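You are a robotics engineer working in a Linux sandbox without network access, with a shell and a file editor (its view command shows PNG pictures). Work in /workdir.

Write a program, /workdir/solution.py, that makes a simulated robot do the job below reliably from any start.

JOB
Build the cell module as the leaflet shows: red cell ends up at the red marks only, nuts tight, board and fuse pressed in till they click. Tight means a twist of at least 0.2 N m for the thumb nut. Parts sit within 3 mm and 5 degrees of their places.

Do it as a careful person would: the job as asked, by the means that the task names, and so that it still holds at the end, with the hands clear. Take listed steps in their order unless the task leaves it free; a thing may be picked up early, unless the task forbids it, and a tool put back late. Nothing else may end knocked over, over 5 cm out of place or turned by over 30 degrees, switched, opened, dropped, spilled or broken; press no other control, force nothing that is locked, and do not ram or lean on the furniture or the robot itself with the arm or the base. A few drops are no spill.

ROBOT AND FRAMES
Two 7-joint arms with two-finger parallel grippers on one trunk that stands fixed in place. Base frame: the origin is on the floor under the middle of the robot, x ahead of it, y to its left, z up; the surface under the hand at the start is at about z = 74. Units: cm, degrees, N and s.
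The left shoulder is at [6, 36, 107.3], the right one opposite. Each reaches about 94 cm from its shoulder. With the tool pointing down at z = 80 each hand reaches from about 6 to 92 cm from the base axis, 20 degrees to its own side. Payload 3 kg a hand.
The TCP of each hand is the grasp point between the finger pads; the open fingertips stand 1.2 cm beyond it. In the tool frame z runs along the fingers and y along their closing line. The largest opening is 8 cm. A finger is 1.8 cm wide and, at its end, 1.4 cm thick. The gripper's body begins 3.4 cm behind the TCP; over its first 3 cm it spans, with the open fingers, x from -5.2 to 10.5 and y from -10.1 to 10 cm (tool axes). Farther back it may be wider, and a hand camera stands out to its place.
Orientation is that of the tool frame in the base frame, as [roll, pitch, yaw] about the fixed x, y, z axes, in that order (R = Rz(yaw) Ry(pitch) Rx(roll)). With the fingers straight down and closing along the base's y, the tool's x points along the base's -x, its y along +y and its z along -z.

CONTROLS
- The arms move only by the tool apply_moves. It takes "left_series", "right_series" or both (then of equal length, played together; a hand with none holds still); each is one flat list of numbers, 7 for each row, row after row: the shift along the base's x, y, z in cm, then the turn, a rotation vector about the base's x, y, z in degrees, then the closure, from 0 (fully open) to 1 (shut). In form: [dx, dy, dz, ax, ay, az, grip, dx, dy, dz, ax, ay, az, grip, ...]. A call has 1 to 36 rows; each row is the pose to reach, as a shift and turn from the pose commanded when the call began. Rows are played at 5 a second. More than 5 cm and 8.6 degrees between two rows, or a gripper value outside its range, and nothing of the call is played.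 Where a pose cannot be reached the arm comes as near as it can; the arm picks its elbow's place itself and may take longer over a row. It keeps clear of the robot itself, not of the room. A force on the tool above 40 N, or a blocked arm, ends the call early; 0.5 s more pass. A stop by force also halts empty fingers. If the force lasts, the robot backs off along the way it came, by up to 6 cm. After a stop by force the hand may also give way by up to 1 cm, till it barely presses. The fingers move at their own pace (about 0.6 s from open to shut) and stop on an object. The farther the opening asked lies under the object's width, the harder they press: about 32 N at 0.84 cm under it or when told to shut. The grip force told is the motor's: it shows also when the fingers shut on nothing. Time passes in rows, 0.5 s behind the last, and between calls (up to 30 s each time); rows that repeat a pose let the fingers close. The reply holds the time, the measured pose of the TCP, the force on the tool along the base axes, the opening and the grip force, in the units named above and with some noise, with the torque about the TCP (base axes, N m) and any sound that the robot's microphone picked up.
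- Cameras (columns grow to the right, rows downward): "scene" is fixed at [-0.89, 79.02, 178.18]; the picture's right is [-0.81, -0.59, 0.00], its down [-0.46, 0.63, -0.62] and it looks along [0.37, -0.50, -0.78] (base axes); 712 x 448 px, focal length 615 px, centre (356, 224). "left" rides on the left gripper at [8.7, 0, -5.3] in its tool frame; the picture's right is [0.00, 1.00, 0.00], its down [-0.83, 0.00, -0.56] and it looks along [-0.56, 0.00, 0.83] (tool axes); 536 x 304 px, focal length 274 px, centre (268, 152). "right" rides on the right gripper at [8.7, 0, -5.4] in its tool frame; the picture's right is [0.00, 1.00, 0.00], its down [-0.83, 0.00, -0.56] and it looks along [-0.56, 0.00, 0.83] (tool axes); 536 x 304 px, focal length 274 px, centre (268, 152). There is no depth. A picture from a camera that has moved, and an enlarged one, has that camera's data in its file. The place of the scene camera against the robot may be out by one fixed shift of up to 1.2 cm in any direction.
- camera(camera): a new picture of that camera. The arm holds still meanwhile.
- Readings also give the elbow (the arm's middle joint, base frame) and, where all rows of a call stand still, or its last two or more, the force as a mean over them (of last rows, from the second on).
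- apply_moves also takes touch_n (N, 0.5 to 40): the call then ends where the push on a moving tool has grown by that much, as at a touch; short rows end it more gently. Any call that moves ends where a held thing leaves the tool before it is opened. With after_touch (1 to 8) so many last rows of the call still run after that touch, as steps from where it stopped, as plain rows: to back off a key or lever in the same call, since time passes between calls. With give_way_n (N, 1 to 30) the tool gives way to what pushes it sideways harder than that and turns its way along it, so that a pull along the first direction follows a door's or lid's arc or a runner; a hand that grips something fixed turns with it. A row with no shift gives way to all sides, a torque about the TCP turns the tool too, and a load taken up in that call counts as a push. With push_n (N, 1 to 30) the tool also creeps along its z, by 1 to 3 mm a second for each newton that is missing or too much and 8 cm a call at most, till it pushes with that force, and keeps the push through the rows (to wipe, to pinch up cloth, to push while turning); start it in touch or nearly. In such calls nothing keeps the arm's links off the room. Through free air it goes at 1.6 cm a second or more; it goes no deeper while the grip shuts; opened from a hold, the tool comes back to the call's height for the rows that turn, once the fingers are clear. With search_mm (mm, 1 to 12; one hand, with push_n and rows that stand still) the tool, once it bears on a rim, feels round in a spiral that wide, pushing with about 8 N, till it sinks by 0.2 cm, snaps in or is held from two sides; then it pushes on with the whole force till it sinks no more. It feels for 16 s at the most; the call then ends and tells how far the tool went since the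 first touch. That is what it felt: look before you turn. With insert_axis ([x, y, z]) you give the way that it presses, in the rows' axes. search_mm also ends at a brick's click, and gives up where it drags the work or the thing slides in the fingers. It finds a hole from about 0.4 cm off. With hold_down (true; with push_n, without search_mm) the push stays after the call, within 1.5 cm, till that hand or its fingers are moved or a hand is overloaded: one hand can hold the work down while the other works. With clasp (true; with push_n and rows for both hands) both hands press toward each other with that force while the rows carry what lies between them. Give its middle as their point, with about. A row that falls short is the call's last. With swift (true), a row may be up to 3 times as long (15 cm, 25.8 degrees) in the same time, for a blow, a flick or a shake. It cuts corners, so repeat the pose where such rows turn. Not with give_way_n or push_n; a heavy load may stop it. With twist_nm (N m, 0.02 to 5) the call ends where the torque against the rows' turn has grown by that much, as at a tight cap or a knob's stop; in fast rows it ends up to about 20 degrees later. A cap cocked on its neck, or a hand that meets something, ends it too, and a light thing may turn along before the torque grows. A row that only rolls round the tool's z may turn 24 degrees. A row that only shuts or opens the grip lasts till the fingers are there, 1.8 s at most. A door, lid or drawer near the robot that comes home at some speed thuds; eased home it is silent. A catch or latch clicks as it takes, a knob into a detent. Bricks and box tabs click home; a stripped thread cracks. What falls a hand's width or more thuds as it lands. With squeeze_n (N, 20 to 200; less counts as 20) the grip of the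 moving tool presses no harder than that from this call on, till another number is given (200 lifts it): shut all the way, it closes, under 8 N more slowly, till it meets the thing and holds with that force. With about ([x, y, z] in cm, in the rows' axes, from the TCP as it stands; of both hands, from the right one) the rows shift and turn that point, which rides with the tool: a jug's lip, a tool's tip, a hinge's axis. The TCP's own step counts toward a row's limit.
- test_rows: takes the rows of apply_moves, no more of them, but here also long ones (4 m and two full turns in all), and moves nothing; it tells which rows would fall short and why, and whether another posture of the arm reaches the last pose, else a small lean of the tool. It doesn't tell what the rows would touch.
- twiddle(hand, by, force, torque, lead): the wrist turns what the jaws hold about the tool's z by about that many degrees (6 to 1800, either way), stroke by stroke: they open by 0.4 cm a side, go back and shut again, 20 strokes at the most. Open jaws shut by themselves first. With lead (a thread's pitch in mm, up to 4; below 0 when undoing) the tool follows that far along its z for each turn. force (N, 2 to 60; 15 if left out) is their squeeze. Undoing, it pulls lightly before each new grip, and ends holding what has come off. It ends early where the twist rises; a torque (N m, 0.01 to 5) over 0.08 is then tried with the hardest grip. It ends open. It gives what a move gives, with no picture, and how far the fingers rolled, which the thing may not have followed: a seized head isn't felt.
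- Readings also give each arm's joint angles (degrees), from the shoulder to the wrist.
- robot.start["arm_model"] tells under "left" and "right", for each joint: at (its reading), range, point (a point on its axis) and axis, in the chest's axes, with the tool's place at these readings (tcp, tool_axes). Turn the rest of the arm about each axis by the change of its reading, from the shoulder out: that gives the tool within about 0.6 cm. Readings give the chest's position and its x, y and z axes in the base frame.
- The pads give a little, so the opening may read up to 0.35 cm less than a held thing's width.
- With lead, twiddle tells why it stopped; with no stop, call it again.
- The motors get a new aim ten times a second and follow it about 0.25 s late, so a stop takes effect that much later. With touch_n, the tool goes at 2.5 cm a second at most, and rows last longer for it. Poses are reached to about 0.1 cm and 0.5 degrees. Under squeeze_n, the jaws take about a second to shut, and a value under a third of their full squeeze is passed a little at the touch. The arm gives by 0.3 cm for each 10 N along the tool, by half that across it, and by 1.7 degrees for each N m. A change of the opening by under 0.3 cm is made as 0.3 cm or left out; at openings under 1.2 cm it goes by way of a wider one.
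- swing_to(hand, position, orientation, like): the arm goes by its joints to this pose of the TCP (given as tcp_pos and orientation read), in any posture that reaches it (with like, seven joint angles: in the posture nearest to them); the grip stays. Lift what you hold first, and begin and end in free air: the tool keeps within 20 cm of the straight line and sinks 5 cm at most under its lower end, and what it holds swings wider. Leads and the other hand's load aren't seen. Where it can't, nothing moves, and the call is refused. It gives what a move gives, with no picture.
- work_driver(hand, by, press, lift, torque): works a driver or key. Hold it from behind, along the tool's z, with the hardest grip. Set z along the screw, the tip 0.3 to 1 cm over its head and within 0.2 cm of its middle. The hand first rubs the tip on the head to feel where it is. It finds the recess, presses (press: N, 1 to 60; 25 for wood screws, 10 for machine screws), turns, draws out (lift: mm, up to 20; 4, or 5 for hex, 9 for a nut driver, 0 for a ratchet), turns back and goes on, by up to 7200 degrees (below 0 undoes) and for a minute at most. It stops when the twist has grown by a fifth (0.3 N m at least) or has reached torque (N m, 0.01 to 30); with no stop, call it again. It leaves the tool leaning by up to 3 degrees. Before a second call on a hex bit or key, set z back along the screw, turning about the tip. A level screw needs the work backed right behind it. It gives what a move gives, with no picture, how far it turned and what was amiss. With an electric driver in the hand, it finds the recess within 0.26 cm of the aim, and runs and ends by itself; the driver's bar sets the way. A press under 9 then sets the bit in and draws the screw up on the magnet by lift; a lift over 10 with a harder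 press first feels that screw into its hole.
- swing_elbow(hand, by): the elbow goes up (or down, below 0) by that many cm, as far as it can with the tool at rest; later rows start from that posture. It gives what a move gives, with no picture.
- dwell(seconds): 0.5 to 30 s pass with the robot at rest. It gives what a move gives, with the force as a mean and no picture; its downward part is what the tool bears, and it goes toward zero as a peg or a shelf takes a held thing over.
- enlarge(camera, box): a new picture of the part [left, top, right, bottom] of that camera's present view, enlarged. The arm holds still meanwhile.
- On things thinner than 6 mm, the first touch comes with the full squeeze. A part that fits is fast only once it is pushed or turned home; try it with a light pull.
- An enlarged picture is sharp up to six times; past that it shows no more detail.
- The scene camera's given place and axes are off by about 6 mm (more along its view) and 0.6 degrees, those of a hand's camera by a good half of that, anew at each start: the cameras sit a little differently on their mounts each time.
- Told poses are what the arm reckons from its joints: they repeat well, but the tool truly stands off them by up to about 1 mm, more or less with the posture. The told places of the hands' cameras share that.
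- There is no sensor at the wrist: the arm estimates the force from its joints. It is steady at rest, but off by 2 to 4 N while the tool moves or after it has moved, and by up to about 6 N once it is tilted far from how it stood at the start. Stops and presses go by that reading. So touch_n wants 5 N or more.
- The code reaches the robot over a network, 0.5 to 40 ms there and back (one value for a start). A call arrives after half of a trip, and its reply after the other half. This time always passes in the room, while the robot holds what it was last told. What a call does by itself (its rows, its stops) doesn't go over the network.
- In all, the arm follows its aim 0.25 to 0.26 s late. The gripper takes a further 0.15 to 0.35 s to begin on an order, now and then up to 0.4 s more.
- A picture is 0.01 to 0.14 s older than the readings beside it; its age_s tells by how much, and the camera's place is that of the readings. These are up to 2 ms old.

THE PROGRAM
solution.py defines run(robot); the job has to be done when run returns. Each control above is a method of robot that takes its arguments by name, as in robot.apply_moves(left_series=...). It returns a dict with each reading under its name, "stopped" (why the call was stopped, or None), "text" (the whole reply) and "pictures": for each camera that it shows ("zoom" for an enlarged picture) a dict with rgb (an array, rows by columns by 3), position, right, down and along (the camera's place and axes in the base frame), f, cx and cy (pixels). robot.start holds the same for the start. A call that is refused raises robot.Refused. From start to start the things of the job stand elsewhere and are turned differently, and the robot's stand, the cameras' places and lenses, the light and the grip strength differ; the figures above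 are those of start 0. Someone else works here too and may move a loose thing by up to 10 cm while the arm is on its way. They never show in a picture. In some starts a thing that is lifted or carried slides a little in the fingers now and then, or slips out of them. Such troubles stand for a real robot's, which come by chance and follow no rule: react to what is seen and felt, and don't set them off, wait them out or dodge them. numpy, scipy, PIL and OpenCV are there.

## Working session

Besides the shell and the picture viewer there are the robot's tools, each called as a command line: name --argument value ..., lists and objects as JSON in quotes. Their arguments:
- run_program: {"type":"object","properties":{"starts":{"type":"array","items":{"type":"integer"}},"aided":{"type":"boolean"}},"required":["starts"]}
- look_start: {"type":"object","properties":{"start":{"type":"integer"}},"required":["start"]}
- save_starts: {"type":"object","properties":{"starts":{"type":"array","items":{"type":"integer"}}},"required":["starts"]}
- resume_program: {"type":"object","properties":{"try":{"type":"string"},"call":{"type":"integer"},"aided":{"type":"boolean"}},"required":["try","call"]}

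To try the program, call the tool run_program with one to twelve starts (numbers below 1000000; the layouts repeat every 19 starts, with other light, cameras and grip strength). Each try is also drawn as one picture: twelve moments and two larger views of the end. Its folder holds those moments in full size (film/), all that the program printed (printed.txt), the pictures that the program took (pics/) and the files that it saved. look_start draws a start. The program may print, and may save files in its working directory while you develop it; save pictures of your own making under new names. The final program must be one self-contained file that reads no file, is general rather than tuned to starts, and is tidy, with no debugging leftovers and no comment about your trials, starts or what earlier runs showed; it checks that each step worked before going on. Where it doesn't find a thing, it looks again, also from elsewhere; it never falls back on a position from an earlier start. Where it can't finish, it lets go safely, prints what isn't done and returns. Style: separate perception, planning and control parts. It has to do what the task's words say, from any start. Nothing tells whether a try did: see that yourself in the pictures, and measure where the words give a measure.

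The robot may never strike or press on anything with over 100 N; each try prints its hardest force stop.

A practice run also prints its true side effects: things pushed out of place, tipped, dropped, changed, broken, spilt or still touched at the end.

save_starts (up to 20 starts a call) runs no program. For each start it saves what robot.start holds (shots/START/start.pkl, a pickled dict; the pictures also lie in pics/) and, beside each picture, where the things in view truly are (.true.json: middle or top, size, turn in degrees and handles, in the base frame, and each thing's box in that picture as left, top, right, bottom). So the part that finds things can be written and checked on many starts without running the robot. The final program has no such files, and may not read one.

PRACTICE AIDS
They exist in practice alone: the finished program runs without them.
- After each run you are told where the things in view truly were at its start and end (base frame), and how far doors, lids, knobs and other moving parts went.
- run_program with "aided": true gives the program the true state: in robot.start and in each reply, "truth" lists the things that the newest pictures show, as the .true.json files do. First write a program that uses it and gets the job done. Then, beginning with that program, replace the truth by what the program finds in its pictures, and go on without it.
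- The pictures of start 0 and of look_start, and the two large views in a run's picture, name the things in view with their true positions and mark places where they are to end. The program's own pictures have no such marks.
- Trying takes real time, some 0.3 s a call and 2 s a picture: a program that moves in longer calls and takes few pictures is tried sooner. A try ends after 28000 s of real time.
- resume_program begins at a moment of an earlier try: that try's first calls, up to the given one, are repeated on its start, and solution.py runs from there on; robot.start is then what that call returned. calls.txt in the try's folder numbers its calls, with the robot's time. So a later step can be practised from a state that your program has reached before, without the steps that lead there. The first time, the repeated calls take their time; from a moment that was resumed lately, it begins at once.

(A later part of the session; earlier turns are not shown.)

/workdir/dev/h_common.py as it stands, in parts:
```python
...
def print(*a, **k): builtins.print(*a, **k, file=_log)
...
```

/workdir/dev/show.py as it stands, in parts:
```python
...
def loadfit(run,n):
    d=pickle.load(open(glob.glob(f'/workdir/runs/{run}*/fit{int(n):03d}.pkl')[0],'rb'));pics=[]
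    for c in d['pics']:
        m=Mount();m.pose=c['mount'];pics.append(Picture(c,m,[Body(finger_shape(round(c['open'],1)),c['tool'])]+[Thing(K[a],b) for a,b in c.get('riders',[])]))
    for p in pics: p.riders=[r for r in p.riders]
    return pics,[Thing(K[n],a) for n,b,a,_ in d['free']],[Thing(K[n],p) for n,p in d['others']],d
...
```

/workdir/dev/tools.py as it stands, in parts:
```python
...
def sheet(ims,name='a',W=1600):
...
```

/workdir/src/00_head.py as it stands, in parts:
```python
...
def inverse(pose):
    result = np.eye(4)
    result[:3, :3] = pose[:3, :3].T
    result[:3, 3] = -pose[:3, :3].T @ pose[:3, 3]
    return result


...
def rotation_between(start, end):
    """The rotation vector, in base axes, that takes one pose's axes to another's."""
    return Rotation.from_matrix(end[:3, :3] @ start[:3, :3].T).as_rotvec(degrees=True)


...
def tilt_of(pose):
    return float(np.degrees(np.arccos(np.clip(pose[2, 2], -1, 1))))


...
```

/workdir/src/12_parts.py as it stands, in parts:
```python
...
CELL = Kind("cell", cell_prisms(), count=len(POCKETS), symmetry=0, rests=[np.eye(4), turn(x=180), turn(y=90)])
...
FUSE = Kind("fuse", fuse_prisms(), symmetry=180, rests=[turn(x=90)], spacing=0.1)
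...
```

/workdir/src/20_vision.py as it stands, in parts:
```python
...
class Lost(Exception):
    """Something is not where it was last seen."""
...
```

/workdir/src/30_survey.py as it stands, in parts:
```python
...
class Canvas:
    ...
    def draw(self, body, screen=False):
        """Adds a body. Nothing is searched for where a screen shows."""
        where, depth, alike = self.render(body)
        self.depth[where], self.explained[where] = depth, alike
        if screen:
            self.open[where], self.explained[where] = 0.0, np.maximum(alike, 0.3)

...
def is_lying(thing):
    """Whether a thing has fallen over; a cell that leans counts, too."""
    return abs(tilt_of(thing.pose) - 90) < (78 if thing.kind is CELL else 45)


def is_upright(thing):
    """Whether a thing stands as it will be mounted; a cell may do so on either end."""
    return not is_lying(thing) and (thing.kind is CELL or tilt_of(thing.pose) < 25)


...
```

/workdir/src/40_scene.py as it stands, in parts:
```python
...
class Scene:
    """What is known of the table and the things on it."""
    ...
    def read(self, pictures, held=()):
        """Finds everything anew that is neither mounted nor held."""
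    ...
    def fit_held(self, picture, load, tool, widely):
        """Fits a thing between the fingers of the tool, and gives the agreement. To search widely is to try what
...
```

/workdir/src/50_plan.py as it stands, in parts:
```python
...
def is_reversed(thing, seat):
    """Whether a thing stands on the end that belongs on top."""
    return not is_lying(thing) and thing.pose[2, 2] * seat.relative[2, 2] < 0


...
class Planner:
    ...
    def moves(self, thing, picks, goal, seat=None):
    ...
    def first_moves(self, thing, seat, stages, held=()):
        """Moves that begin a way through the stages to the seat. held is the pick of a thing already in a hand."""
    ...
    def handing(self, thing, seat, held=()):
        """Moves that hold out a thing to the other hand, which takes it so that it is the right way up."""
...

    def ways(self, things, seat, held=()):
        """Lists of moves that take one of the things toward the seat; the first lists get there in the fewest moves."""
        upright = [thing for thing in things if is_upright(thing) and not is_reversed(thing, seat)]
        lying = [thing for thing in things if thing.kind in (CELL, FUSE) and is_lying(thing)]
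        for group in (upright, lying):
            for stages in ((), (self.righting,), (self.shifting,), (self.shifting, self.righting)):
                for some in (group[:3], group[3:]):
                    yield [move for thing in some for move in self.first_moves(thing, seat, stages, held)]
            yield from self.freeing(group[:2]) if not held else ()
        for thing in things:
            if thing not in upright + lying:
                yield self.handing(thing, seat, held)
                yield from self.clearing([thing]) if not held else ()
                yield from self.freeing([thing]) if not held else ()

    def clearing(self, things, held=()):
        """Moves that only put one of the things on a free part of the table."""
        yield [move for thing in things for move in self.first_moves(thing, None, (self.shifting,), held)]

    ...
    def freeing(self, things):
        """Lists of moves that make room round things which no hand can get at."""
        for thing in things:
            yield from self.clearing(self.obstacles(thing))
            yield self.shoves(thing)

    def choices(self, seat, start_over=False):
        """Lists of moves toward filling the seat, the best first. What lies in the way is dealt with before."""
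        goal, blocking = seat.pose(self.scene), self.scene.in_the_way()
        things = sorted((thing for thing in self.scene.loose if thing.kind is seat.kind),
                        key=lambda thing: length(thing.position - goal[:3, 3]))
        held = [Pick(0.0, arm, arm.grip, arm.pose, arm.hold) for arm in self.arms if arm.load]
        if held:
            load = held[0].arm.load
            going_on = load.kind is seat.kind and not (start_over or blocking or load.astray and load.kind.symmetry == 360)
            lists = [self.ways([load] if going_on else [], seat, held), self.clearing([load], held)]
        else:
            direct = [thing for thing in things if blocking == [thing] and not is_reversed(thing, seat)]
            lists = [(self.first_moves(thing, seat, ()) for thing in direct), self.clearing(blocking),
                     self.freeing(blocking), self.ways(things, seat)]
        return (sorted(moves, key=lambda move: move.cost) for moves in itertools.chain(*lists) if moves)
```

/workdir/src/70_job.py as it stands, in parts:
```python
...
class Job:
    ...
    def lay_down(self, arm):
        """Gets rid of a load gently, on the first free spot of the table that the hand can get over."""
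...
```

```bash
cd /workdir; cat src/40_scene.py src/60_arm.py; cat src/12_parts.py | sed -n 85,164p
```

```text
MOUNT_DOUBT = [0.3, 0.3, 0.5, 0.3, 0.3, 0.3]
OVER_SEATS = Shape([box(-11.3, 11.3, -3.3, 3.3, 1.5, 14.0, "unknown")])


class Scene:
    """What is known of the table and the things on it."""

    def __init__(self):
        self.low = self.high = None
        self.room, self.loose, self.mounted = [], [], {}
        self.leaflet = self.base = self.tray = self.stand = None

    def set_table(self, low, high):
        """Keeps the hands off the wall behind the table and off whatever stands beside it."""
        self.low, self.high = low, high
        zones = [box(high[0] + 0.5, high[0] + 20, low[1] - 20, high[1] + 20, 0, 60, "unknown"),
                 box(low[0], high[0], low[1] - 25, low[1] - 3.4, 0, 12, "unknown"),
                 box(low[0], high[0], high[1] + 3.4, high[1] + 25, 0, 8, "unknown")]
        self.room = [Body(Shape([zone]), shift(z=TABLE_Z)) for zone in zones]

    def things(self, *without):
        fixed = [self.leaflet, self.base, self.tray, self.stand]
        return [thing for thing in [*fixed, *self.mounted, *self.loose] if thing and thing not in without]

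    def mount(self, thing, seat):
        thing.pose, thing.seat = seat.pose(self), seat
        self.mounted[thing] = inverse(self.base.pose) @ thing.pose

    def empty(self, seats):
        return [seat for seat in seats if not any(thing.seat is seat for thing in self.mounted)]

    def unmount(self, thing):
        del self.mounted[thing]
        thing.seat = None
        self.loose.append(thing)

    def in_the_way(self):
        """The loose things that reach into the room over the seats."""
        room = Body(OVER_SEATS, self.base.pose)
        return [thing for thing in self.loose if separation(thing, room) < 0]

    def note_places(self):
        """Keeps the mounted parts where they were measured on the base; the pockets tell that best for the cells."""
        self.mounted = {thing: thing.seat.relative if thing.kind is CELL else inverse(self.base.pose) @ thing.pose
                        for thing in self.mounted}
        self.keep_together(self.base)

    def keep_together(self, leader):
        """Moves the whole module along with one of its parts."""
        self.base.pose = leader.pose @ inverse(self.mounted.get(leader, np.eye(4)))
        for thing, relative in self.mounted.items():
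            thing.pose = self.base.pose @ relative

    def mounted_of(self, kind):
        return [thing for thing in self.mounted if thing.kind is kind]

    def lying_on_top(self):
        """The strips or the bar, while nothing holds them down or covers them."""
        if self.mounted_of(NUT) or self.in_the_way():
            return []
        return self.mounted_of(BAR) or self.mounted_of(SHORT_STRIP) + self.mounted_of(LONG_STRIP)

    def brink(self, spots):
        """Grows from 0 for spots of the table that are far from its open edges."""
        inside = np.minimum(np.min(spots - self.low, axis=-1), self.high[1] - spots[..., 1])
        return np.maximum(14.0 - inside, 0.0) ** 2 / 16

    def floor(self, pose):
        """The height over the table of what a thing would stand on there."""
        on_tray = self.tray and (np.abs(apply(inverse(self.tray.pose), pose[:3, 3])[:2]) < TRAY.shape.high[:2]).all()
        return TRAY_FLOOR if on_tray else 0.0

    def module_kind(self, vague=()):
        """The base with all that is mounted on it, as one kind. The edges of the vague kinds are left out."""
        prisms = [prism._replace(pose=relative @ prism.pose, sharp=prism.sharp and thing.kind not in vague)
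                  for thing, relative in self.mounted.items() for prism in thing.shape.prisms]
        return Kind("module", BASE.shape.prisms + prisms, spacing=0.25) if prisms else BASE

    def read_frame(self, pictures):
        """Finds the table, the leaflet and the module. Gives the search, to go on with."""
        finder = Finder(pictures)
        self.set_table(*finder.find_table())
        self.leaflet, module = (next(iter(finder.find(kind, 1)), None) for kind in (LEAFLET, self.module_kind()))
        if self.mounted and not module:  # something may cover it
            covered = Thing(self.module_kind(), self.base.pose)
            if fit(pictures, {covered: resting_doubt(covered, 0.3)}, finder.drawn) > 0.2:
                module = covered
                finder.add(module)
        if not self.leaflet or not module:
            raise Lost("the base" if self.leaflet else "the leaflet")
        self.base = Thing(BASE, module.pose)
        self.keep_together(self.base)
        return finder

    def read(self, pictures, held=()):
        """Finds everything anew that is neither mounted nor held."""
        finder = self.read_frame(pictures)
        self.tray = next(iter(finder.find(TRAY, 1)), None)
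        before, self.loose = self.loose, []
        for kind in (BAR, LONG_STRIP, SHORT_STRIP, CELL, BOARD, STAND, FUSE, NUT):
            guesses = [self.stand.pose @ shift(z=STAND_TOP)] if kind is FUSE and self.stand else []
            guesses += [thing.pose for thing in before if thing.kind is kind and not thing.astray]
            found = finder.find(kind, self.missing(kind, held), self.floor, guesses) if self.missing(kind, held) else []
            if kind is STAND:
                self.stand = next(iter(found), None)
            else:
                self.loose += found
        print("   shares", np.array([agreement(pictures, [thing], self.things()) for thing in self.loose]))  #D
        doubtful = [thing for thing in self.loose if agreement(pictures, [thing], self.things()) < 0.55]
        self.loose = [thing for thing in self.loose if thing not in doubtful]
        finder = self.finder(pictures)
        for kind in PARTS:
            for _ in range(self.missing(kind, held)):
                thing = finder.find_astray(kind, [thing for thing in doubtful if thing.kind is kind and thing not in self.loose])
                self.loose += [thing] if thing else []
        for thing in self.loose:
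            keep_on_table(thing)

    def missing(self, kind, held):
        return kind.count - sum(thing.kind is kind for thing in [*self.mounted, *self.loose, *held])

    def finder(self, pictures, *without, stride=1):
        """A search in which the known things are already drawn."""
        finder = Finder(pictures, stride)
        finder.narrow(self.low, self.high)
        for thing in self.things(*without):
            finder.add(thing, screen=thing is self.leaflet)
        return finder

    def fit_mount(self, mount, pictures, gauges):
        """Fits a camera's mount together with the base, from several beginnings, and gives the best agreement."""
        base, (x, y, _), yaw = self.base, self.base.position, yaw_of(self.base.pose)
        spreads, results = {base: [0.5, 0.5, 0.1, 0.1, 0.1, 1.0], mount: MOUNT_DOUBT}, []
        for reach, (aside, ahead) in itertools.product((0.7, 1.2, 1.8), ((0, 0), (0.5, 0.5), (-0.5, -0.5))):
            base.pose, mount.pose = flat_pose(x + ahead, y + aside, yaw), np.eye(4)
            fit(pictures, spreads, self.things(), reach, rounds=8, gauges=gauges)
            results.append((fit(pictures, spreads, self.things(), reach=0.1, rounds=3, gauges=gauges), base.pose, mount.pose))
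        share, pose, mount.pose = max(results, key=lambda result: result[0])
        base.pose = flat_pose(*pose[:2, 3], yaw_of(pose))
        return share

    def fit_held(self, picture, load, tool, widely):
        """Fits a thing between the fingers of the tool, and gives the agreement. To search widely is to try what
        it may have slid or swung to as well; that has to fit better, and to account for as much of the picture."""
        def fit_from(pose):
            load.pose = pose
            spreads = doubt(inverse(tool) @ pose, [0.08, 0.03, 0.15, 0.3, 1.5, 0.3], pivot=0.4 * UP)
            return fit([picture], {load: spreads}, self.things(), reach=0.2, rounds=8), load.pose

        def covered(pose):
            return max(gain(canvases, Body(load.shape, pose), mean=False), 1.0)

        expected, size = load.pose, load.shape.high - load.shape.low
        if not widely:
            return fit_from(expected)[0]
        canvases = self.finder([picture], stride=3).canvases
        slides = [tool[:3, :3] @ [x, 0.0, z] for x in np.arange(-1.25, 1.3, 0.25) for z in np.arange(-0.5, 1.3, 0.25)]
        slides += [step * expected[:3, size.argmax()] for step in np.arange(-0.7, 0.7, 0.3 / size.max()) * size.max()]
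        slid = sorted((shift(*slide) @ expected for slide in slides),
                      key=lambda pose: -covered(pose) * agreement([picture], [Body(load.shape, pose)], self.things(), 0.1))
        swung = hunt(canvases, load, doubt(inverse(tool) @ expected, [0.6, 0.03, 1.2, 0.5, 12.0, 0.5], pivot=0.4 * UP))
        results = [fit_from(pose) for pose in (expected, *slid[:6], swung)]
        most = max(covered(pose) for _, pose in results)
        scores = [share * min(1.2 * covered(pose) / most, 1.0) - min(0.12 * length(pose[:3, 3] - expected[:3, 3]), 0.2)
                  for share, pose in results]
        load.pose = results[np.argmax(scores)][1]
        return max(scores)

    def strange_area(self, picture):
        """The largest patch of table, in square cm, that shows something where the scene has nothing."""
        canvas = Canvas(picture, stride=2)
        table_depth = canvas.depth.copy()
        for thing in self.things():
            canvas.draw(thing)
        spots = picture.on_level(canvas.pixels, TABLE_Z)[..., :2]
        bare = (canvas.depth == table_depth) & ((spots > self.low + 1) & (spots < self.high - 1)).all(-1) & (table_depth < 40)
        bare = cv2.erode(np.uint8(bare), np.ones((7, 7), np.uint8))
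        strange = cv2.morphologyEx(bare * (canvas.explained < 0.04), cv2.MORPH_OPEN, np.ones((3, 3), np.uint8))
        count, labels = cv2.connectedComponents(strange)
        areas = np.square(table_depth * canvas.stride / picture.focal)
        return max((areas[labels == label].sum() for label in range(1, count)), default=0.0)


# ======================================================================================
# Control
# ======================================================================================

TOUCH = 6.0  # the push at which a careful move stops


class Arm:
    """One arm with its gripper and camera."""

    def __init__(self, robot, side, scene):
        self.robot, self.side, self.scene = robot, side, scene
        self.reach = Reach(robot.start["arm_model"][side], np.array(robot.start["chest position"]))
        self.mount, self.parked = Mount(), False
        self.asked, self.load, self.grip, self.hold, self.clicked = 8.0, None, None, None, False
        self.read(robot.start)
        plain = robot.start["pictures"][side]
        self.focal, self.view_size = plain["f"], np.array(plain["rgb"].shape[1::-1])

    def read(self, reply):
        self.opening, self.joints = reply[f"{self.side}_grip_width"], reply[f"{self.side}_joint angles"]
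        self.upward_force, self.squeeze = reply[f"{self.side}_wrist_force"][2], reply[f"{self.side}_finger_force"]
        self.clicked |= any(sound in (reply.get("heard") or "") for sound in ("snap", "click"))
        self.reply, self.pose = reply, shift(*reply[f"{self.side}_tcp_pos"])
        self.pose[:3, :3] = Rotation.from_euler("xyz", reply[f"{self.side}_orientation"], degrees=True).as_matrix()
        if self.load:
            self.load.pose = self.pose @ self.hold

    def ask(self, control, **arguments):
        try:
            return getattr(self.robot, control)(**arguments)
        except self.robot.Refused as refusal:
            raise Lost(f"a way that the robot takes ({refusal})") from None

    def call(self, control, **arguments):
        """Uses a control that moves, and gives the reason for which it stopped early, if any."""
        reply = self.ask(control, **arguments)
        self.read(reply)
        if self.load and "left the tool" in (reply["stopped"] or ""):
            self.read(self.ask("dwell", seconds=1.0))
        if self.load and self.opening < 0.3:
            name, self.load = self.load.kind.name, None
            raise Lost(f"the {name}, which slipped out of the fingers")
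        return reply["stopped"]

    def series(self, poses):
        """The poses as rows; a turn that goes on past 180 degrees keeps its sense."""
        numbers, last = [], np.zeros(3)
        for pose in poses:
            spin = rotation_between(self.pose, pose)
            last = min((spin, spin - 360 * unit(spin)), key=lambda one: length(one - last))
            numbers += [*(pose[:3, 3] - self.pose[:3, 3]), *last, 1 - self.asked / 8]
        return {f"{self.side}_series": [float(number) for number in numbers]}

    def play(self, poses, **options):
        """Moves through the poses, in as many calls as it takes, until something stops it."""
        poses = list(poses)
        while poses:
            count = 1
            while count < min(36, len(poses)) and length(rotation_between(self.pose, poses[count])) < 170:
                count += 1
            stopped = self.call("apply_moves", **self.series(poses[:count]), **options)
            if stopped:
                return stopped
            poses = poses[count:]
        return None

    def can_follow(self, corners):
        for coarseness in (1.0, 1.5, 2.5, 5.0):
            poses = [pose for start, end in zip([self.pose, *corners], corners)
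                     for pose in self.reach.line(start, end, 5.0 * coarseness, 15.0 * coarseness)]
            if len(poses) <= 36:
                break
        return "fall short" not in self.ask("test_rows", **self.series(poses[:36]))["text"]

    def rows(self, corners):
        """Poses that lead from here through the corners, slowing down at each."""
        lines = [self.reach.line(start, end, 4.0, 8.0, eased=True) for start, end in zip([self.pose, *corners], corners)
                 if length(offset_from(start, end)) > 0.02]
        return sum(lines, []) + corners[-1:]

    def follow(self, corners):
        """Moves through free air from corner to corner."""
        self.parked = False
        stopped = self.play(self.rows(corners))
        if stopped or length(self.pose[:3, 3] - corners[-1][:3, 3]) > 1.0:
            print("   short", self.pose[:3, 3], corners[-1][:3, 3], self.joints, self.reply["text"][:200])  #D
            raise Lost(f"the way of the {self.side} arm, which was held up")

    def carried(self):
        return Load(self.load.shape, self.hold) if self.load else None

    def way_to(self, goal, opening, then=()):
        """A clear route to the goal that the arm can follow, and go on from to further poses; or None."""
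        options = routes(self.scene, self.reach, self.pose, goal, max(opening, self.opening), self.carried())
        return next((route for route in itertools.islice(options, 3) if self.can_follow([*route, *then])), None)

    def travel(self, goal, opening=None, route=None):
        """Goes up, across and down to the goal, and sets the empty fingers on the way across."""
        route = route or self.way_to(goal, opening or self.opening)
        if not route and not self.parked:
            self.park()
            route = self.way_to(goal, opening or self.opening)
        if not route:
            raise Lost(f"a way for the {self.side} arm")
        if opening is not None and not self.load:
            if route[0][2, 3] - self.pose[2, 3] > 2.0 and lowest(hand_at(self.pose, self.opening)) < TRAVEL_Z - 2.0:
                self.follow(route[:1])
            self.asked = opening
        self.follow(route)

    def withdraw(self):
        """Goes straight up to the height for travel, as far as it can."""
        self.play(self.rows([above(self.pose, self.opening, self.carried())]))

    def swing(self, joints):
        pose = self.reach.tool_at(joints)
        self.call("swing_to", hand=self.side, position=pose[:3, 3].tolist(), like=joints.tolist(),
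                  orientation=Rotation.from_matrix(pose[:3, :3]).as_euler("xyz", degrees=True).tolist())

    def is_twisted(self):
        """Whether the elbow has wandered so far round that the shoulder may run out of range."""
        return abs(self.joints[2]) > (90 if self.load else 60)

    def park(self):
        """Takes the hand up and aside. There a twisted upper arm is stood upright and turned back about itself."""
        goal = self.reach.tool_at(UPRIGHT)
        route = next(routes(self.scene, self.reach, self.pose, goal, self.opening, self.carried()), None)
        self.follow(route or [raised(self.pose, max(0.0, goal[2, 3] - self.pose[2, 3])), goal])
        if abs(self.joints[2]) > 20:
            print("   unwind", self.side, self.joints)  #D
            self.swing(UPRIGHT + np.clip(self.joints[0] - UPRIGHT[0], -145, 145) * np.array([1, 0, -1, 0, 0, 0, 0]))
        self.swing(RESTING)
        self.parked = True

    def creep(self, goal, step, touch=TOUCH):
        """Goes straight to the goal in short steps. Tells whether it met something on the way."""
        return bool(self.play(self.reach.line(self.pose, goal, step, 1.0), touch_n=touch))

    def descend(self, goal):
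        """Goes over the goal and down to it, and stops at anything that is unexpectedly there."""
        over = raised(goal, max(0.0, self.pose[2, 3] - goal[2, 3]))
        if length(offset_from(self.pose, over) / [1, 1, 1, 5, 5, 5]) > 0.15:
            self.follow([over])
        if self.play(self.reach.line(self.pose, goal, 0.5, 2.0), touch_n=TOUCH + 3):
            raise Lost(f"what the {self.side} hand met on its way down")

    def push(self, forces, **options):
        """Pushes straight down with one force after the other, until something clicks; then eases off."""
        idle = self.upward_force
        for force in forces:
            if not self.clicked:
                self.play([self.pose] * 8, push_n=force, insert_axis=[0.0, 0.0, -1.0], **options)
                print("   push", force, self.clicked, self.pose[:3, 3], self.reply[self.side + "_wrist_force"], self.reply["text"].split("time_s")[0][:300].strip())  #D
        self.ease_off(idle)

    def ease_off(self, idle):
        """Lifts the hand until the force on it is about what it was while idle."""
        for _ in range(6):
            if self.upward_force - idle > 2.0:
                self.play([raised(self.pose, 0.03 * (self.upward_force - idle))] * 2)

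    def screw(self, angle):
        """Turns the nut between the fingers on, lightly, and the open hand back again."""
        start, wrist, stopped = self.pose, self.joints[6], None
        while angle > 20 and not stopped:
            stopped = self.call("twiddle", hand=self.side, by=min(angle, 720), lead=10 * THREAD_PITCH)
            print("   screw", angle, self.reply["fingers rolled"], self.reply["strokes"], self.pose[:3, 3], self.joints[6])  #D
            angle -= max(self.reply["fingers rolled"], 100)
        self.asked = self.opening
        about = self.reach.sense * (wrist - self.joints[6])
        back = about + wrap(yaw_of(inverse(self.pose) @ start) - about)
        self.play([self.pose @ turn(z=roll) for roll in np.linspace(0, back, int(abs(back) / 8) + 2)])

    def wring(self, middle, angle, **options):
        """One stroke on a nut with the hardest grip. Gives the grip's force, and whether the twist ended the stroke."""
        self.follow([middle @ turn(z=-angle / 2)])
        opening, idle = self.asked, self.upward_force
        self.set_opening(0.0)
        gripped, force = self.opening > NUT_RADIUS, self.squeeze
        stopped = gripped and self.play([self.pose @ turn(z=roll) for roll in np.arange(4.0, angle + 1, 4.0)], **options)
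        print("   wring", angle, options, force, self.opening, bool(stopped), self.reply[self.side + "_wrist_force"], self.pose[2, 3] - middle[2, 3])  #D
        if "push_n" in options:
            self.ease_off(idle)
        self.set_opening(opening)
        if not gripped:
            raise Lost("the nut")
        return force, bool(stopped)

    def set_opening(self, opening):
        self.asked = opening
        self.play([self.pose])

    def window(self, points, margin):
        """The part of the camera's view that holds the points, with a margin in cm round them."""
        size, seen = self.view_size, apply(inverse(self.pose @ CAMERA @ self.mount.pose), points)
        seen[:, 2] = np.maximum(seen[:, 2], 1.0)
        pixels = size / 2 + self.focal * seen[:, :2] / seen[:, 2:]
        border = margin * self.focal / seen[:, 2].mean()
        low, high = np.clip(pixels.min(0) - border, 0, size), np.clip(pixels.max(0) + border, 0, size)
        half = size / 2 * max(1 / 6, *((high - low) / size))
        middle = np.clip((low + high) / 2, half, size - half)
        return [float(edge) for edge in (*(middle - half), *(middle + half))]

    def look(self, points=None, margin=0.6):
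        """A picture from the hand camera; of the given points alone, if there are any."""
        if points is None:
            data = self.ask("camera", camera=self.side)["pictures"][self.side]
        else:
            data = self.ask("enlarge", camera=self.side, box=self.window(points, margin))["pictures"]["zoom"]
        data = {**data, "position": self.pose[:3, 3] + (told_pose(data) @ inverse(CAMERA))[:3, :3] @ CAMERA[:3, 3]}
        riders = [Body(finger_shape(round(self.opening, 1)), self.pose)]
        if self.load:
            riders.append(Thing(self.load.kind, self.load.pose))
        return Picture(data, self.mount, riders)

def stand_prisms():
    """The slot for the fuse runs along x."""
    return [box(-2.49, 2.49, -1.97, 1.97, 0.0, 0.35, "black"),
            box(-1.97, 1.97, 0.21, 0.88, 0.35, STAND_TOP, "black"), box(-1.97, 1.97, -0.88, -0.21, 0.35, STAND_TOP, "black")]


def nut_prisms():
    return [disc(0, 0, NUT_RADIUS, 0.46, NUT_HEIGHT, "brass"), disc(0, 0, 0.33, -FILM, NUT_HEIGHT + FILM, "hole"),
            *blunt(disc(0, 0, 0.7, 0.0, 0.46, "brass"))]


def tray_prisms():
    prisms = [box(-9.74, 9.74, -8.23, 8.23, 0.0, TRAY_FLOOR, "tray", corner=0.6)]
    for x, y in itertools.product(np.arange(-7.5, 8, 5), np.arange(-6, 7, 4)):
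        prisms += [box(x + a, x + b, y + c, y + d, TRAY_FLOOR, 1.5, "rim") for a, b, c, d in
                   ((-1.45, 1.45, -1.45, -1.15), (-1.45, 1.45, 1.15, 1.45), (-1.45, -1.15, -1.15, 1.15), (1.15, 1.45, -1.15, 1.15))]
    return prisms


def leaflet_prisms():
    """The origin is the middle of its foot. It leans back toward x, and the space under it counts as filled."""
    return [box(0.0, 0.3, -21.1, 21.1, 0.15, 31.5, "paper", pose=turn(y=29.5)),
            Prism(np.array([(0.3, 0.0), (16.0, 0.0), (16.0, 27.4)]), -21.0, 21.0, "unknown", turn(x=90))]


class Kind:
    """A sort of thing: its shape, how many there are, and the turns in which it can rest.

    symmetry is the smallest turn about its own z that leaves it the same; 0 stands for any turn.
    """

    def __init__(self, name, prisms, count=1, symmetry=360, rests=(np.eye(4),), spacing=0.2):
        self.name, self.count, self.symmetry = name, count, symmetry
        self.shape = Shape(prisms, spacing)
        self.rests = [raised(rest, -apply(rest, self.shape.wire)[:, 2].min()) for rest in rests]


LEAFLET = Kind("leaflet", leaflet_prisms(), spacing=0.5)
BASE = Kind("base", base_prisms(), spacing=0.25)
TRAY = Kind("tray", tray_prisms(), symmetry=180, spacing=0.4)
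BAR = Kind("clamp bar", bar_prisms())
LONG_STRIP = Kind("long strip", long_strip_prisms())
SHORT_STRIP = Kind("short strip", strip_prisms(7.55, -2 * PITCH, "blue"), symmetry=180)
CELL = Kind("cell", cell_prisms(), count=len(POCKETS), symmetry=0, rests=[np.eye(4), turn(x=180), turn(y=90)])
BOARD = Kind("board", board_prisms(), spacing=0.15)
STAND = Kind("fuse stand", stand_prisms(), symmetry=180, spacing=0.12)
FUSE = Kind("fuse", fuse_prisms(), symmetry=180, rests=[turn(x=90)], spacing=0.1)
NUT = Kind("nut", nut_prisms(), count=2, symmetry=0, spacing=0.12)
PARTS = (BAR, LONG_STRIP, SHORT_STRIP, CELL, BOARD, FUSE, NUT)


def finger_prisms(opening, margin=0.0):
    """The two fingers in the tool frame: each a pad, and a root that flares outward behind it."""
    tip, thick, half = 1.2 + margin, 1.4 + margin, 0.9 + margin
    pad = np.array([(0.0, tip), (0.0, -0.5), (thick, -0.5), (thick, tip)])
    root = np.array([(0.0, -0.5), (0.0, -3.4), (thick + 1.2, -3.4), (thick + 1.2, -2.2), (thick, -0.5)])
    return [Prism(outline, -half, half, "unknown", turn(z=side) @ shift(x=opening / 2 - margin / 2) @ turn(x=90))
            for side in (90, -90) for outline in (pad, root)]


def pad_prisms():
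    """The black pads of the wide open fingers and their white backs, as the hand's own camera sees them."""
    root = np.array([(4.96, -0.39), (5.86, -3.4), (6.6, -3.4), (6.6, -2.2), (5.4, -0.39)])
    prisms = []
    for side in (1, -1):
        inner, pad, back = (box(-1.08, 0.88, *sorted((side * y0, side * y1)), -0.39, 1.03, paint)
                            for y0, y1, paint in ((3.9, 4.4, "black"), (4.4, 4.96, "black"), (4.96, 5.4, "white")))
        prisms += [pad, *blunt(inner, back, Prism(root, -0.9, 0.88, "white", turn(z=90 * side) @ turn(x=90)))]
    return prisms


def hand_prisms(opening, margin):
    """The fingers, and with a margin the palm, its box, the camera on its stalk and the wrist."""
    blocks = [(-2.2, 2.2, 10.1, -8.0, -3.4, 1.2), (-3.2, 3.2, 9.6, -10.5, -6.4, 2.5), (-5.2, -2.2, 1.8, -10.0, -4.55, 0.0),
              (2.2, 7.5, 1.2, -8.5, -5.8, 0.0), (-6.0, 6.0, 6.0, -28.0, -10.5, 5.0)]
    camera = np.array([(9.55, -4.7), (7.5, -6.0), (7.5, -7.8), (10.5, -7.8), (10.5, -6.2)]) + margin * np.array([0.5, 1.0])
    return finger_prisms(opening) + [Prism(camera, -2.2 - margin, 2.2 + margin, "unknown", turn(x=90))] + [
        box(x0 - margin, x1 + margin, -half - margin, half + margin, low - margin, high + margin, "unknown", corner)
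        for x0, x1, half, low, high, corner in blocks]
```

```bash
cd /workdir; sed -n 150,200p src/70_job.py; grep -n "def is_upright" -A8 src/*.py; grep -n "def is_lying" -A6 src/*.py; cat dev/build.sh dev/res.sh dev/h2.py; cat dev/t_stuck.py
```

```text
        share = fit(pictures, {target: spreads}, scene.things(*parts), reach=0.4, rounds=8)
        print("  place", holder.kind.name, len(pictures), "%.2f" % share, offset_from(before, target.pose))  #D
        if share < 0.45:
            raise Lost(f"the {holder.kind.name}")
        holder.pose = target.pose
        if holder is not scene.stand:
            scene.keep_together(holder)

    def side_views(self, arm=None):
        """Two pictures of the module from its long side that faces the robot."""
        base = self.scene.base
        arm = arm or min(self.arms, key=lambda one: length(one.reach.shoulder - base.position))
        across = wrap(2 * heading(base.pose[:3, 1])) / 2
        poses = [view_pose(base.position + 6 * UP, 24.0, across + spin, 8.0) for spin in (-25, 25, 0, -50, 50)]
        return self.view_from(arm, poses, outline(base), most=2)

    def inspect(self, thing, pictures):
        """Measures how a mounted part sits. Tells whether it is in its seat, else takes it for loose."""
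        scene, spreads = self.scene, {}
        if len(pictures) > 1:
            spreads = {part: doubt(part.pose, [0.1, 0.1, 0.05, 0.3, 0.3, 0.5])
                       for part in [scene.base, *scene.mounted] if part.kind is not CELL}
        spreads[thing] = doubt(thing.pose, [0.15, 0.15, 0.1 + thing.seat.catch / 3, 1.0, 1.0, 1.0])
        fit(pictures, spreads, scene.things(), reach=0.4, rounds=8)
        share, (distance, angle) = agreement(pictures, [thing], scene.things()), thing.seat.errors(scene, thing)
        print("  inspect", len(pictures), "%.2f" % share, thing.kind.name, offset_from(thing.seat.pose(scene), thing.pose))  #D
        if share < 0.3 or distance > 0.3 or angle > 4.0:
            scene.unmount(thing)
        scene.note_places()
        return thing in scene.mounted

    def confirm(self, thing, pictures):
        if not self.inspect(thing, pictures):
            raise Lost(f"the {thing.kind.name}, which is not in its seat")

    # Moving things

    def first_feasible(self, seat, start_over):
        """The best move toward the seat that its arm can follow, with the route to its start."""
        for moves in self.planner().choices(seat, start_over):
            for move in moves[:3] + moves[3:60:6]:
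                first, *others = move.stations()
                if self.use(move.arm).way_to(first, move.opening(), then=others):
                    return move
        raise Lost(f"a way to take the {seat.kind.name}")

    def still_holds(self, move):
        """Looks closely at the thing of a move, and tells whether the move suits what is seen."""
        thing, before = move.thing, move.thing.pose
        if move.arm.load or thing in self.just_seen:
            return True
src/30_survey.py:252:def is_upright(thing):
src/30_survey.py-253-    """Whether a thing stands as it will be mounted; a cell may do so on either end."""
src/30_survey.py-254-    return not is_lying(thing) and (thing.kind is CELL or tilt_of(thing.pose) < 25)
src/30_survey.py-255-
src/30_survey.py-256-
src/30_survey.py-257-def keep_on_table(thing):
src/30_survey.py-258-    """Lifts a thing that was measured too deep."""
src/30_survey.py-259-    thing.pose = raised(thing.pose, max(0.0, TABLE_Z - 0.05 - lowest(thing)))
src/30_survey.py-260-
src/30_survey.py:247:def is_lying(thing):
src/30_survey.py-248-    """Whether a thing has fallen over; a cell that leans counts, too."""
src/30_survey.py-249-    return abs(tilt_of(thing.pose) - 90) < (78 if thing.kind is CELL else 45)
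src/30_survey.py-250-
src/30_survey.py-251-
src/30_survey.py-252-def is_upright(thing):
src/30_survey.py-253-    """Whether a thing stands as it will be mounted; a cell may do so on either end."""
#!/bin/bash
# build.sh [harness [upto [state.pkl]]]: solution.py = src/*.py (+ dev harness); without harness the #D lines are stripped
cd /workdir
if [ -n "$1" ]; then cat src/*.py dev/h_common.py dev/$1.py > solution.py; echo "UPTO=${2:-99}" >> solution.py
  if [ -n "$3" ]; then python3 -c "import sys,zlib,base64;print('STATE=',base64.b64encode(zlib.compress(open(sys.argv[1],'rb').read())))" $3 >> solution.py; fi
else cat src/*.py | grep -v '#D$' > solution.py; fi
python3 dev/lint.py; wc -l solution.py
#!/bin/bash
# res.sh RUNDIR N [more seats] [harness]: build for resume_program
cd /workdir; f=runs/$1/state$(printf %04d $2).pkl
k=$(python3 -c "import pickle;print(len(pickle.load(open('$f','rb'))['mounted']))")
dev/build.sh ${4:-h2} $((k+${3:-1})) $f | grep -v "UNDEFINED PRE"
def run(robot):
    t0=time.time();robot,job,done=begin(robot);adv,rec,fas=job.advance,job.recover,job.fasten
    class Done(Exception): pass
    def head(seat,tag):
        save_state(job,robot,0)
        k=[s.name for s in job.seats].index(seat.name)
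        if k>=UPTO: raise Done
        print('==',k,tag,seat.name,'call',robot.n,'real %.0f'%(time.time()-t0))
    def advance(seat,**kw): head(seat,'');adv(seat,**kw)
    def fasten(seat): head(seat,'fasten');fas(seat)
    def recover(n):
        save_state(job,robot,-1);print('== recover',n,'call',robot.n);recs.append(n)
        if len(recs)>globals().get('MOSTREC',14): raise Done
        rec(n);print('   loose',[(t.kind.name,*np.round(t.position,1).tolist(),round(tilt_of(t.pose))) for t in job.scene.loose])
    recs=[];job.advance,job.recover,job.fasten=advance,recover,fasten
    if done<0: job.recover(1)
    if 'PRE' in globals(): PRE(job)
    try: job.build();save_state(job,robot,0);job.work_left() or job.review();job.leave()
    except Done: pass
    builtins.print('END call',robot.n,'real %.0f'%(time.time()-t0),'recoveries',len(recs),[s.name for s in job.work_left()][:1])
exec(open('/workdir/dev/tools.py').read())
ims=[]
CASES=[('036_start11',477),('047_start28',519),('047_start33',993),('047_start31',960),('048_start21',539)]
for run,n in CASES:
    S,st,seats=loadstate(run,n);arms=[FakeArm(s) for s in('left','right')]
    for t in S.loose:
        keep_on_table(t)
        if t.kind is LONG_STRIP and run[:3]=='048': t.pose=t.pose@shift(z=1.38)@turn(x=180)
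    seat=S.empty(seats)[0];T=[t for t in S.loose if t.kind is seat.kind]
    print(run,seat.name,[(t.position.round(1),round(tilt_of(t.pose))) for t in T]);t0=time.time()
    P=Planner(S,arms,[]);ms=next(P.choices(seat),[]);ex=[]
    for m in ms[:2]:
        print('  ',len(ms),type(m).__name__,round(m.cost,1),m.arm.side,m.pick[:3,3],m.place[:3,3],m.opening(),round(tilt_of(m.place)),'%.1fs'%(time.time()-t0))
    for m in ms[:1]: ex+=[hand_at(m.pick,m.opening()),hand_at(m.place,m.opening())]+([hand_at(m.goal.pose,4)] if isinstance(getattr(m,'goal',0),Pick) else [])
    ims.append(topview(S,ex,sc=7,label=run))
sheet(ims)
```

```bash
cd /workdir; cat > /tmp/e.py <<'EOF'
import sys;sys.path.insert(0,'/workdir/dev');from ed import *
cut('50','    def ways(self, things, seat, held=()):','    def clearing(self, things, held=()):','''    def ways(self, things, seat, held=()):
        """Lists of moves that take one of the things toward the seat; the first lists get there in the fewest moves."""
        upright = [thing for thing in things if is_upright(thing) and not is_reversed(thing, seat)]
        lying = [thing for thing in things if thing.kind in (CELL, FUSE) and is_lying(thing)]
        for group in (upright, lying):
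            for stages in ((), (self.righting,), (self.shifting,), (self.shifting, self.righting)):
                for some in (group[:3], group[3:]):
                    yield [move for thing in some for move in self.first_moves(thing, seat, stages, held)]
        yield from self.freeing(upright[:2] + lying[:2]) if not held else ()
        for thing in things:
            if thing not in upright + lying:
                yield from self.clearing([thing], held) if thing.kind is not CELL and tilt_of(thing.pose) < 45 else ()
                yield self.handing(thing, seat, held)
                yield from itertools.chain(self.clearing([thing]), self.freeing([thing])) if not held else ()

''')
sub('50','''            direct = [thing for thing in things if blocking == [thing] and not is_reversed(thing, seat)]
            lists = [(self.first_moves(thing, seat, ()) for thing in direct), self.clearing(blocking),
                     self.freeing(blocking), self.ways(things, seat)]''','''            direct = [thing for thing in things if blocking == [thing] and not is_reversed(thing, seat)]
            lists = [(self.first_moves(thing, seat, ()) for thing in direct), self.clearing(blocking),
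                     (self.handing(thing, seat) for thing in things if thing in blocking),
                     self.freeing(blocking), self.ways(things, seat)]''')
sub('70','''                    return move
        raise Lost(f"a way to take the {seat.kind.name}")''','''                    return move
        for arm in self.arms:
            if arm.load and start_over:
                self.lay_down(arm)
        raise Lost(f"a way to take the {seat.kind.name}")''')
EOF
python3 /tmp/e.py; dev/build.sh h2; cat dev/show.py | head -40; timeout 500 python3 dev/t_stuck.py
```

```text
UNDEFINED PRE in run 2536
2556 solution.py
exec(open('/workdir/dev/tools.py').read())
K={k.name:k for k in list(globals().values()) if isinstance(k,Kind)}
def loadfit(run,n):
    d=pickle.load(open(glob.glob(f'/workdir/runs/{run}*/fit{int(n):03d}.pkl')[0],'rb'));pics=[]
    for c in d['pics']:
        m=Mount();m.pose=c['mount'];pics.append(Picture(c,m,[Body(finger_shape(round(c['open'],1)),c['tool'])]+[Thing(K[a],b) for a,b in c.get('riders',[])]))
    for p in pics: p.riders=[r for r in p.riders]
    return pics,[Thing(K[n],a) for n,b,a,_ in d['free']],[Thing(K[n],p) for n,p in d['others']],d
if __name__=='__main__':
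    os.system("rm -f /workdir/v/a.png")
    ims=[]
    for n in sys.argv[3:]:
        pics,free,oth,d=loadfit(sys.argv[1],n)
        for p in pics: ims.append(draw(p,free,oth,sc=float(sys.argv[2]),crop=False))
    sheet(ims)
036_start11 cell 1 of the short row [(array([65.8,  0.6, 75.1]), 89)]
   12 Shove 10.4 left [65.102 -7.252 77.136] [65.729 -1.285 77.136] 5.0 166 43.3s
   12 Shove 10.6 right [64.231 -0.142 76.996] [64.388  4.355 76.996] 8.0 167 43.3s
047_start28 cell 2 of the short row [(array([46.2, 31.9, 77.5]), 0), (array([66.2, -4.8, 77.1]), 109)]
   340 Move 2.4 right [65.33  -5.016 77.291] [ 49.218 -18.815  75.545] 2.7800000000000002 161 5.4s
   340 Move 2.5 right [65.628 -4.959 77.479] [ 49.559 -18.75   75.608] 2.7800000000000002 161 5.4s
047_start33 fuse [(array([ 46.7, -12.6,  83.9]), 72)]
   160 Move 3.9 right [ 46.63  -12.1    84.964] [ 40.206 -24.824  75.545] 3.5999999999999996 161 14.4s
   160 Move 4.0 right [ 46.63  -12.1    84.964] [ 40.644 -24.873  75.545] 3.5999999999999996 161 14.4s
047_start31 fuse [(array([ 85.2, -47.6,  74.5]), 82)]
   43 Move 8.1 right [ 85.474 -46.843  75.619] [ 57.094 -34.92   75.613] 4.203803665737608 149 4.1s
   43 Move 8.2 right [ 85.388 -47.032  75.617] [ 57.073 -34.714  75.592] 4.203803665737608 154 4.1s
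048_start21 orange strip [(array([ 44.5, -29.1,  75.3]), 180)]
   418 Move 1.2 right [ 44.292 -28.439  75.32 ] [50.  -8.5 98. ] 3.4799999999999995 90 4.0s
   418 Move 1.2 right [ 44.772 -29.754  75.32 ] [50.  -8.5 98. ] 3.4799999999999995 90 4.0s
```

```bash
cd /workdir; cat > dev/t_held.py <<'EOF'
exec(open('/workdir/dev/show.py').read().split("if __name__")[0])
ims=[]
for a in sys.argv[1:]:
    run,n=a.split(':')
    pics,free,oth,d=loadfit(run,n)
    S=Scene();S.low=np.array([0,-90.]);S.high=np.array([130,90.]);S.loose=oth
    load=free[0];load.pose=d['free'][0][1];tool=d['pics'][0]['tool'];p=pics[0]
    p.riders=p.riders[:1]
    before=load.pose;t0=time.time()
    sc=S.fit_held(p,load,tool,True)
    print(a,load.kind.name,'%.2f'%sc,(inverse(tool)@load.pose)[:3,3]-(inverse(tool)@before)[:3,3],rotation_between(before,load.pose),'%.1fs'%(time.time()-t0))
    ims.append(draw(p,[load],oth,sc=0.8,crop=False))
sheet(ims)
EOF
python3 dev/t_held.py 061_start43:82 061_start42:91 061_start46:103 061_start46:117; grep -n "hold" runs/061_start4[236]/log.txt | awk '$3<0.6' | head -20
```

```text
061_start43:82 clamp bar 0.18 [1.081 0.026 0.4  ] [ 0.134  0.07  -0.113] 2.1s
061_start42:91 long strip 0.80 [ 9.527  0.008 -0.002] [ 0.3   -0.01  -0.347] 1.8s
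061_start46:103 board 0.58 [-0.555 -0.106 -2.41 ] [36.249 34.199 -1.012] 1.6s
061_start46:117 fuse 0.81 [-0.008 -0.114  0.156] [-4.564 -0.544  0.086] 0.9s
```

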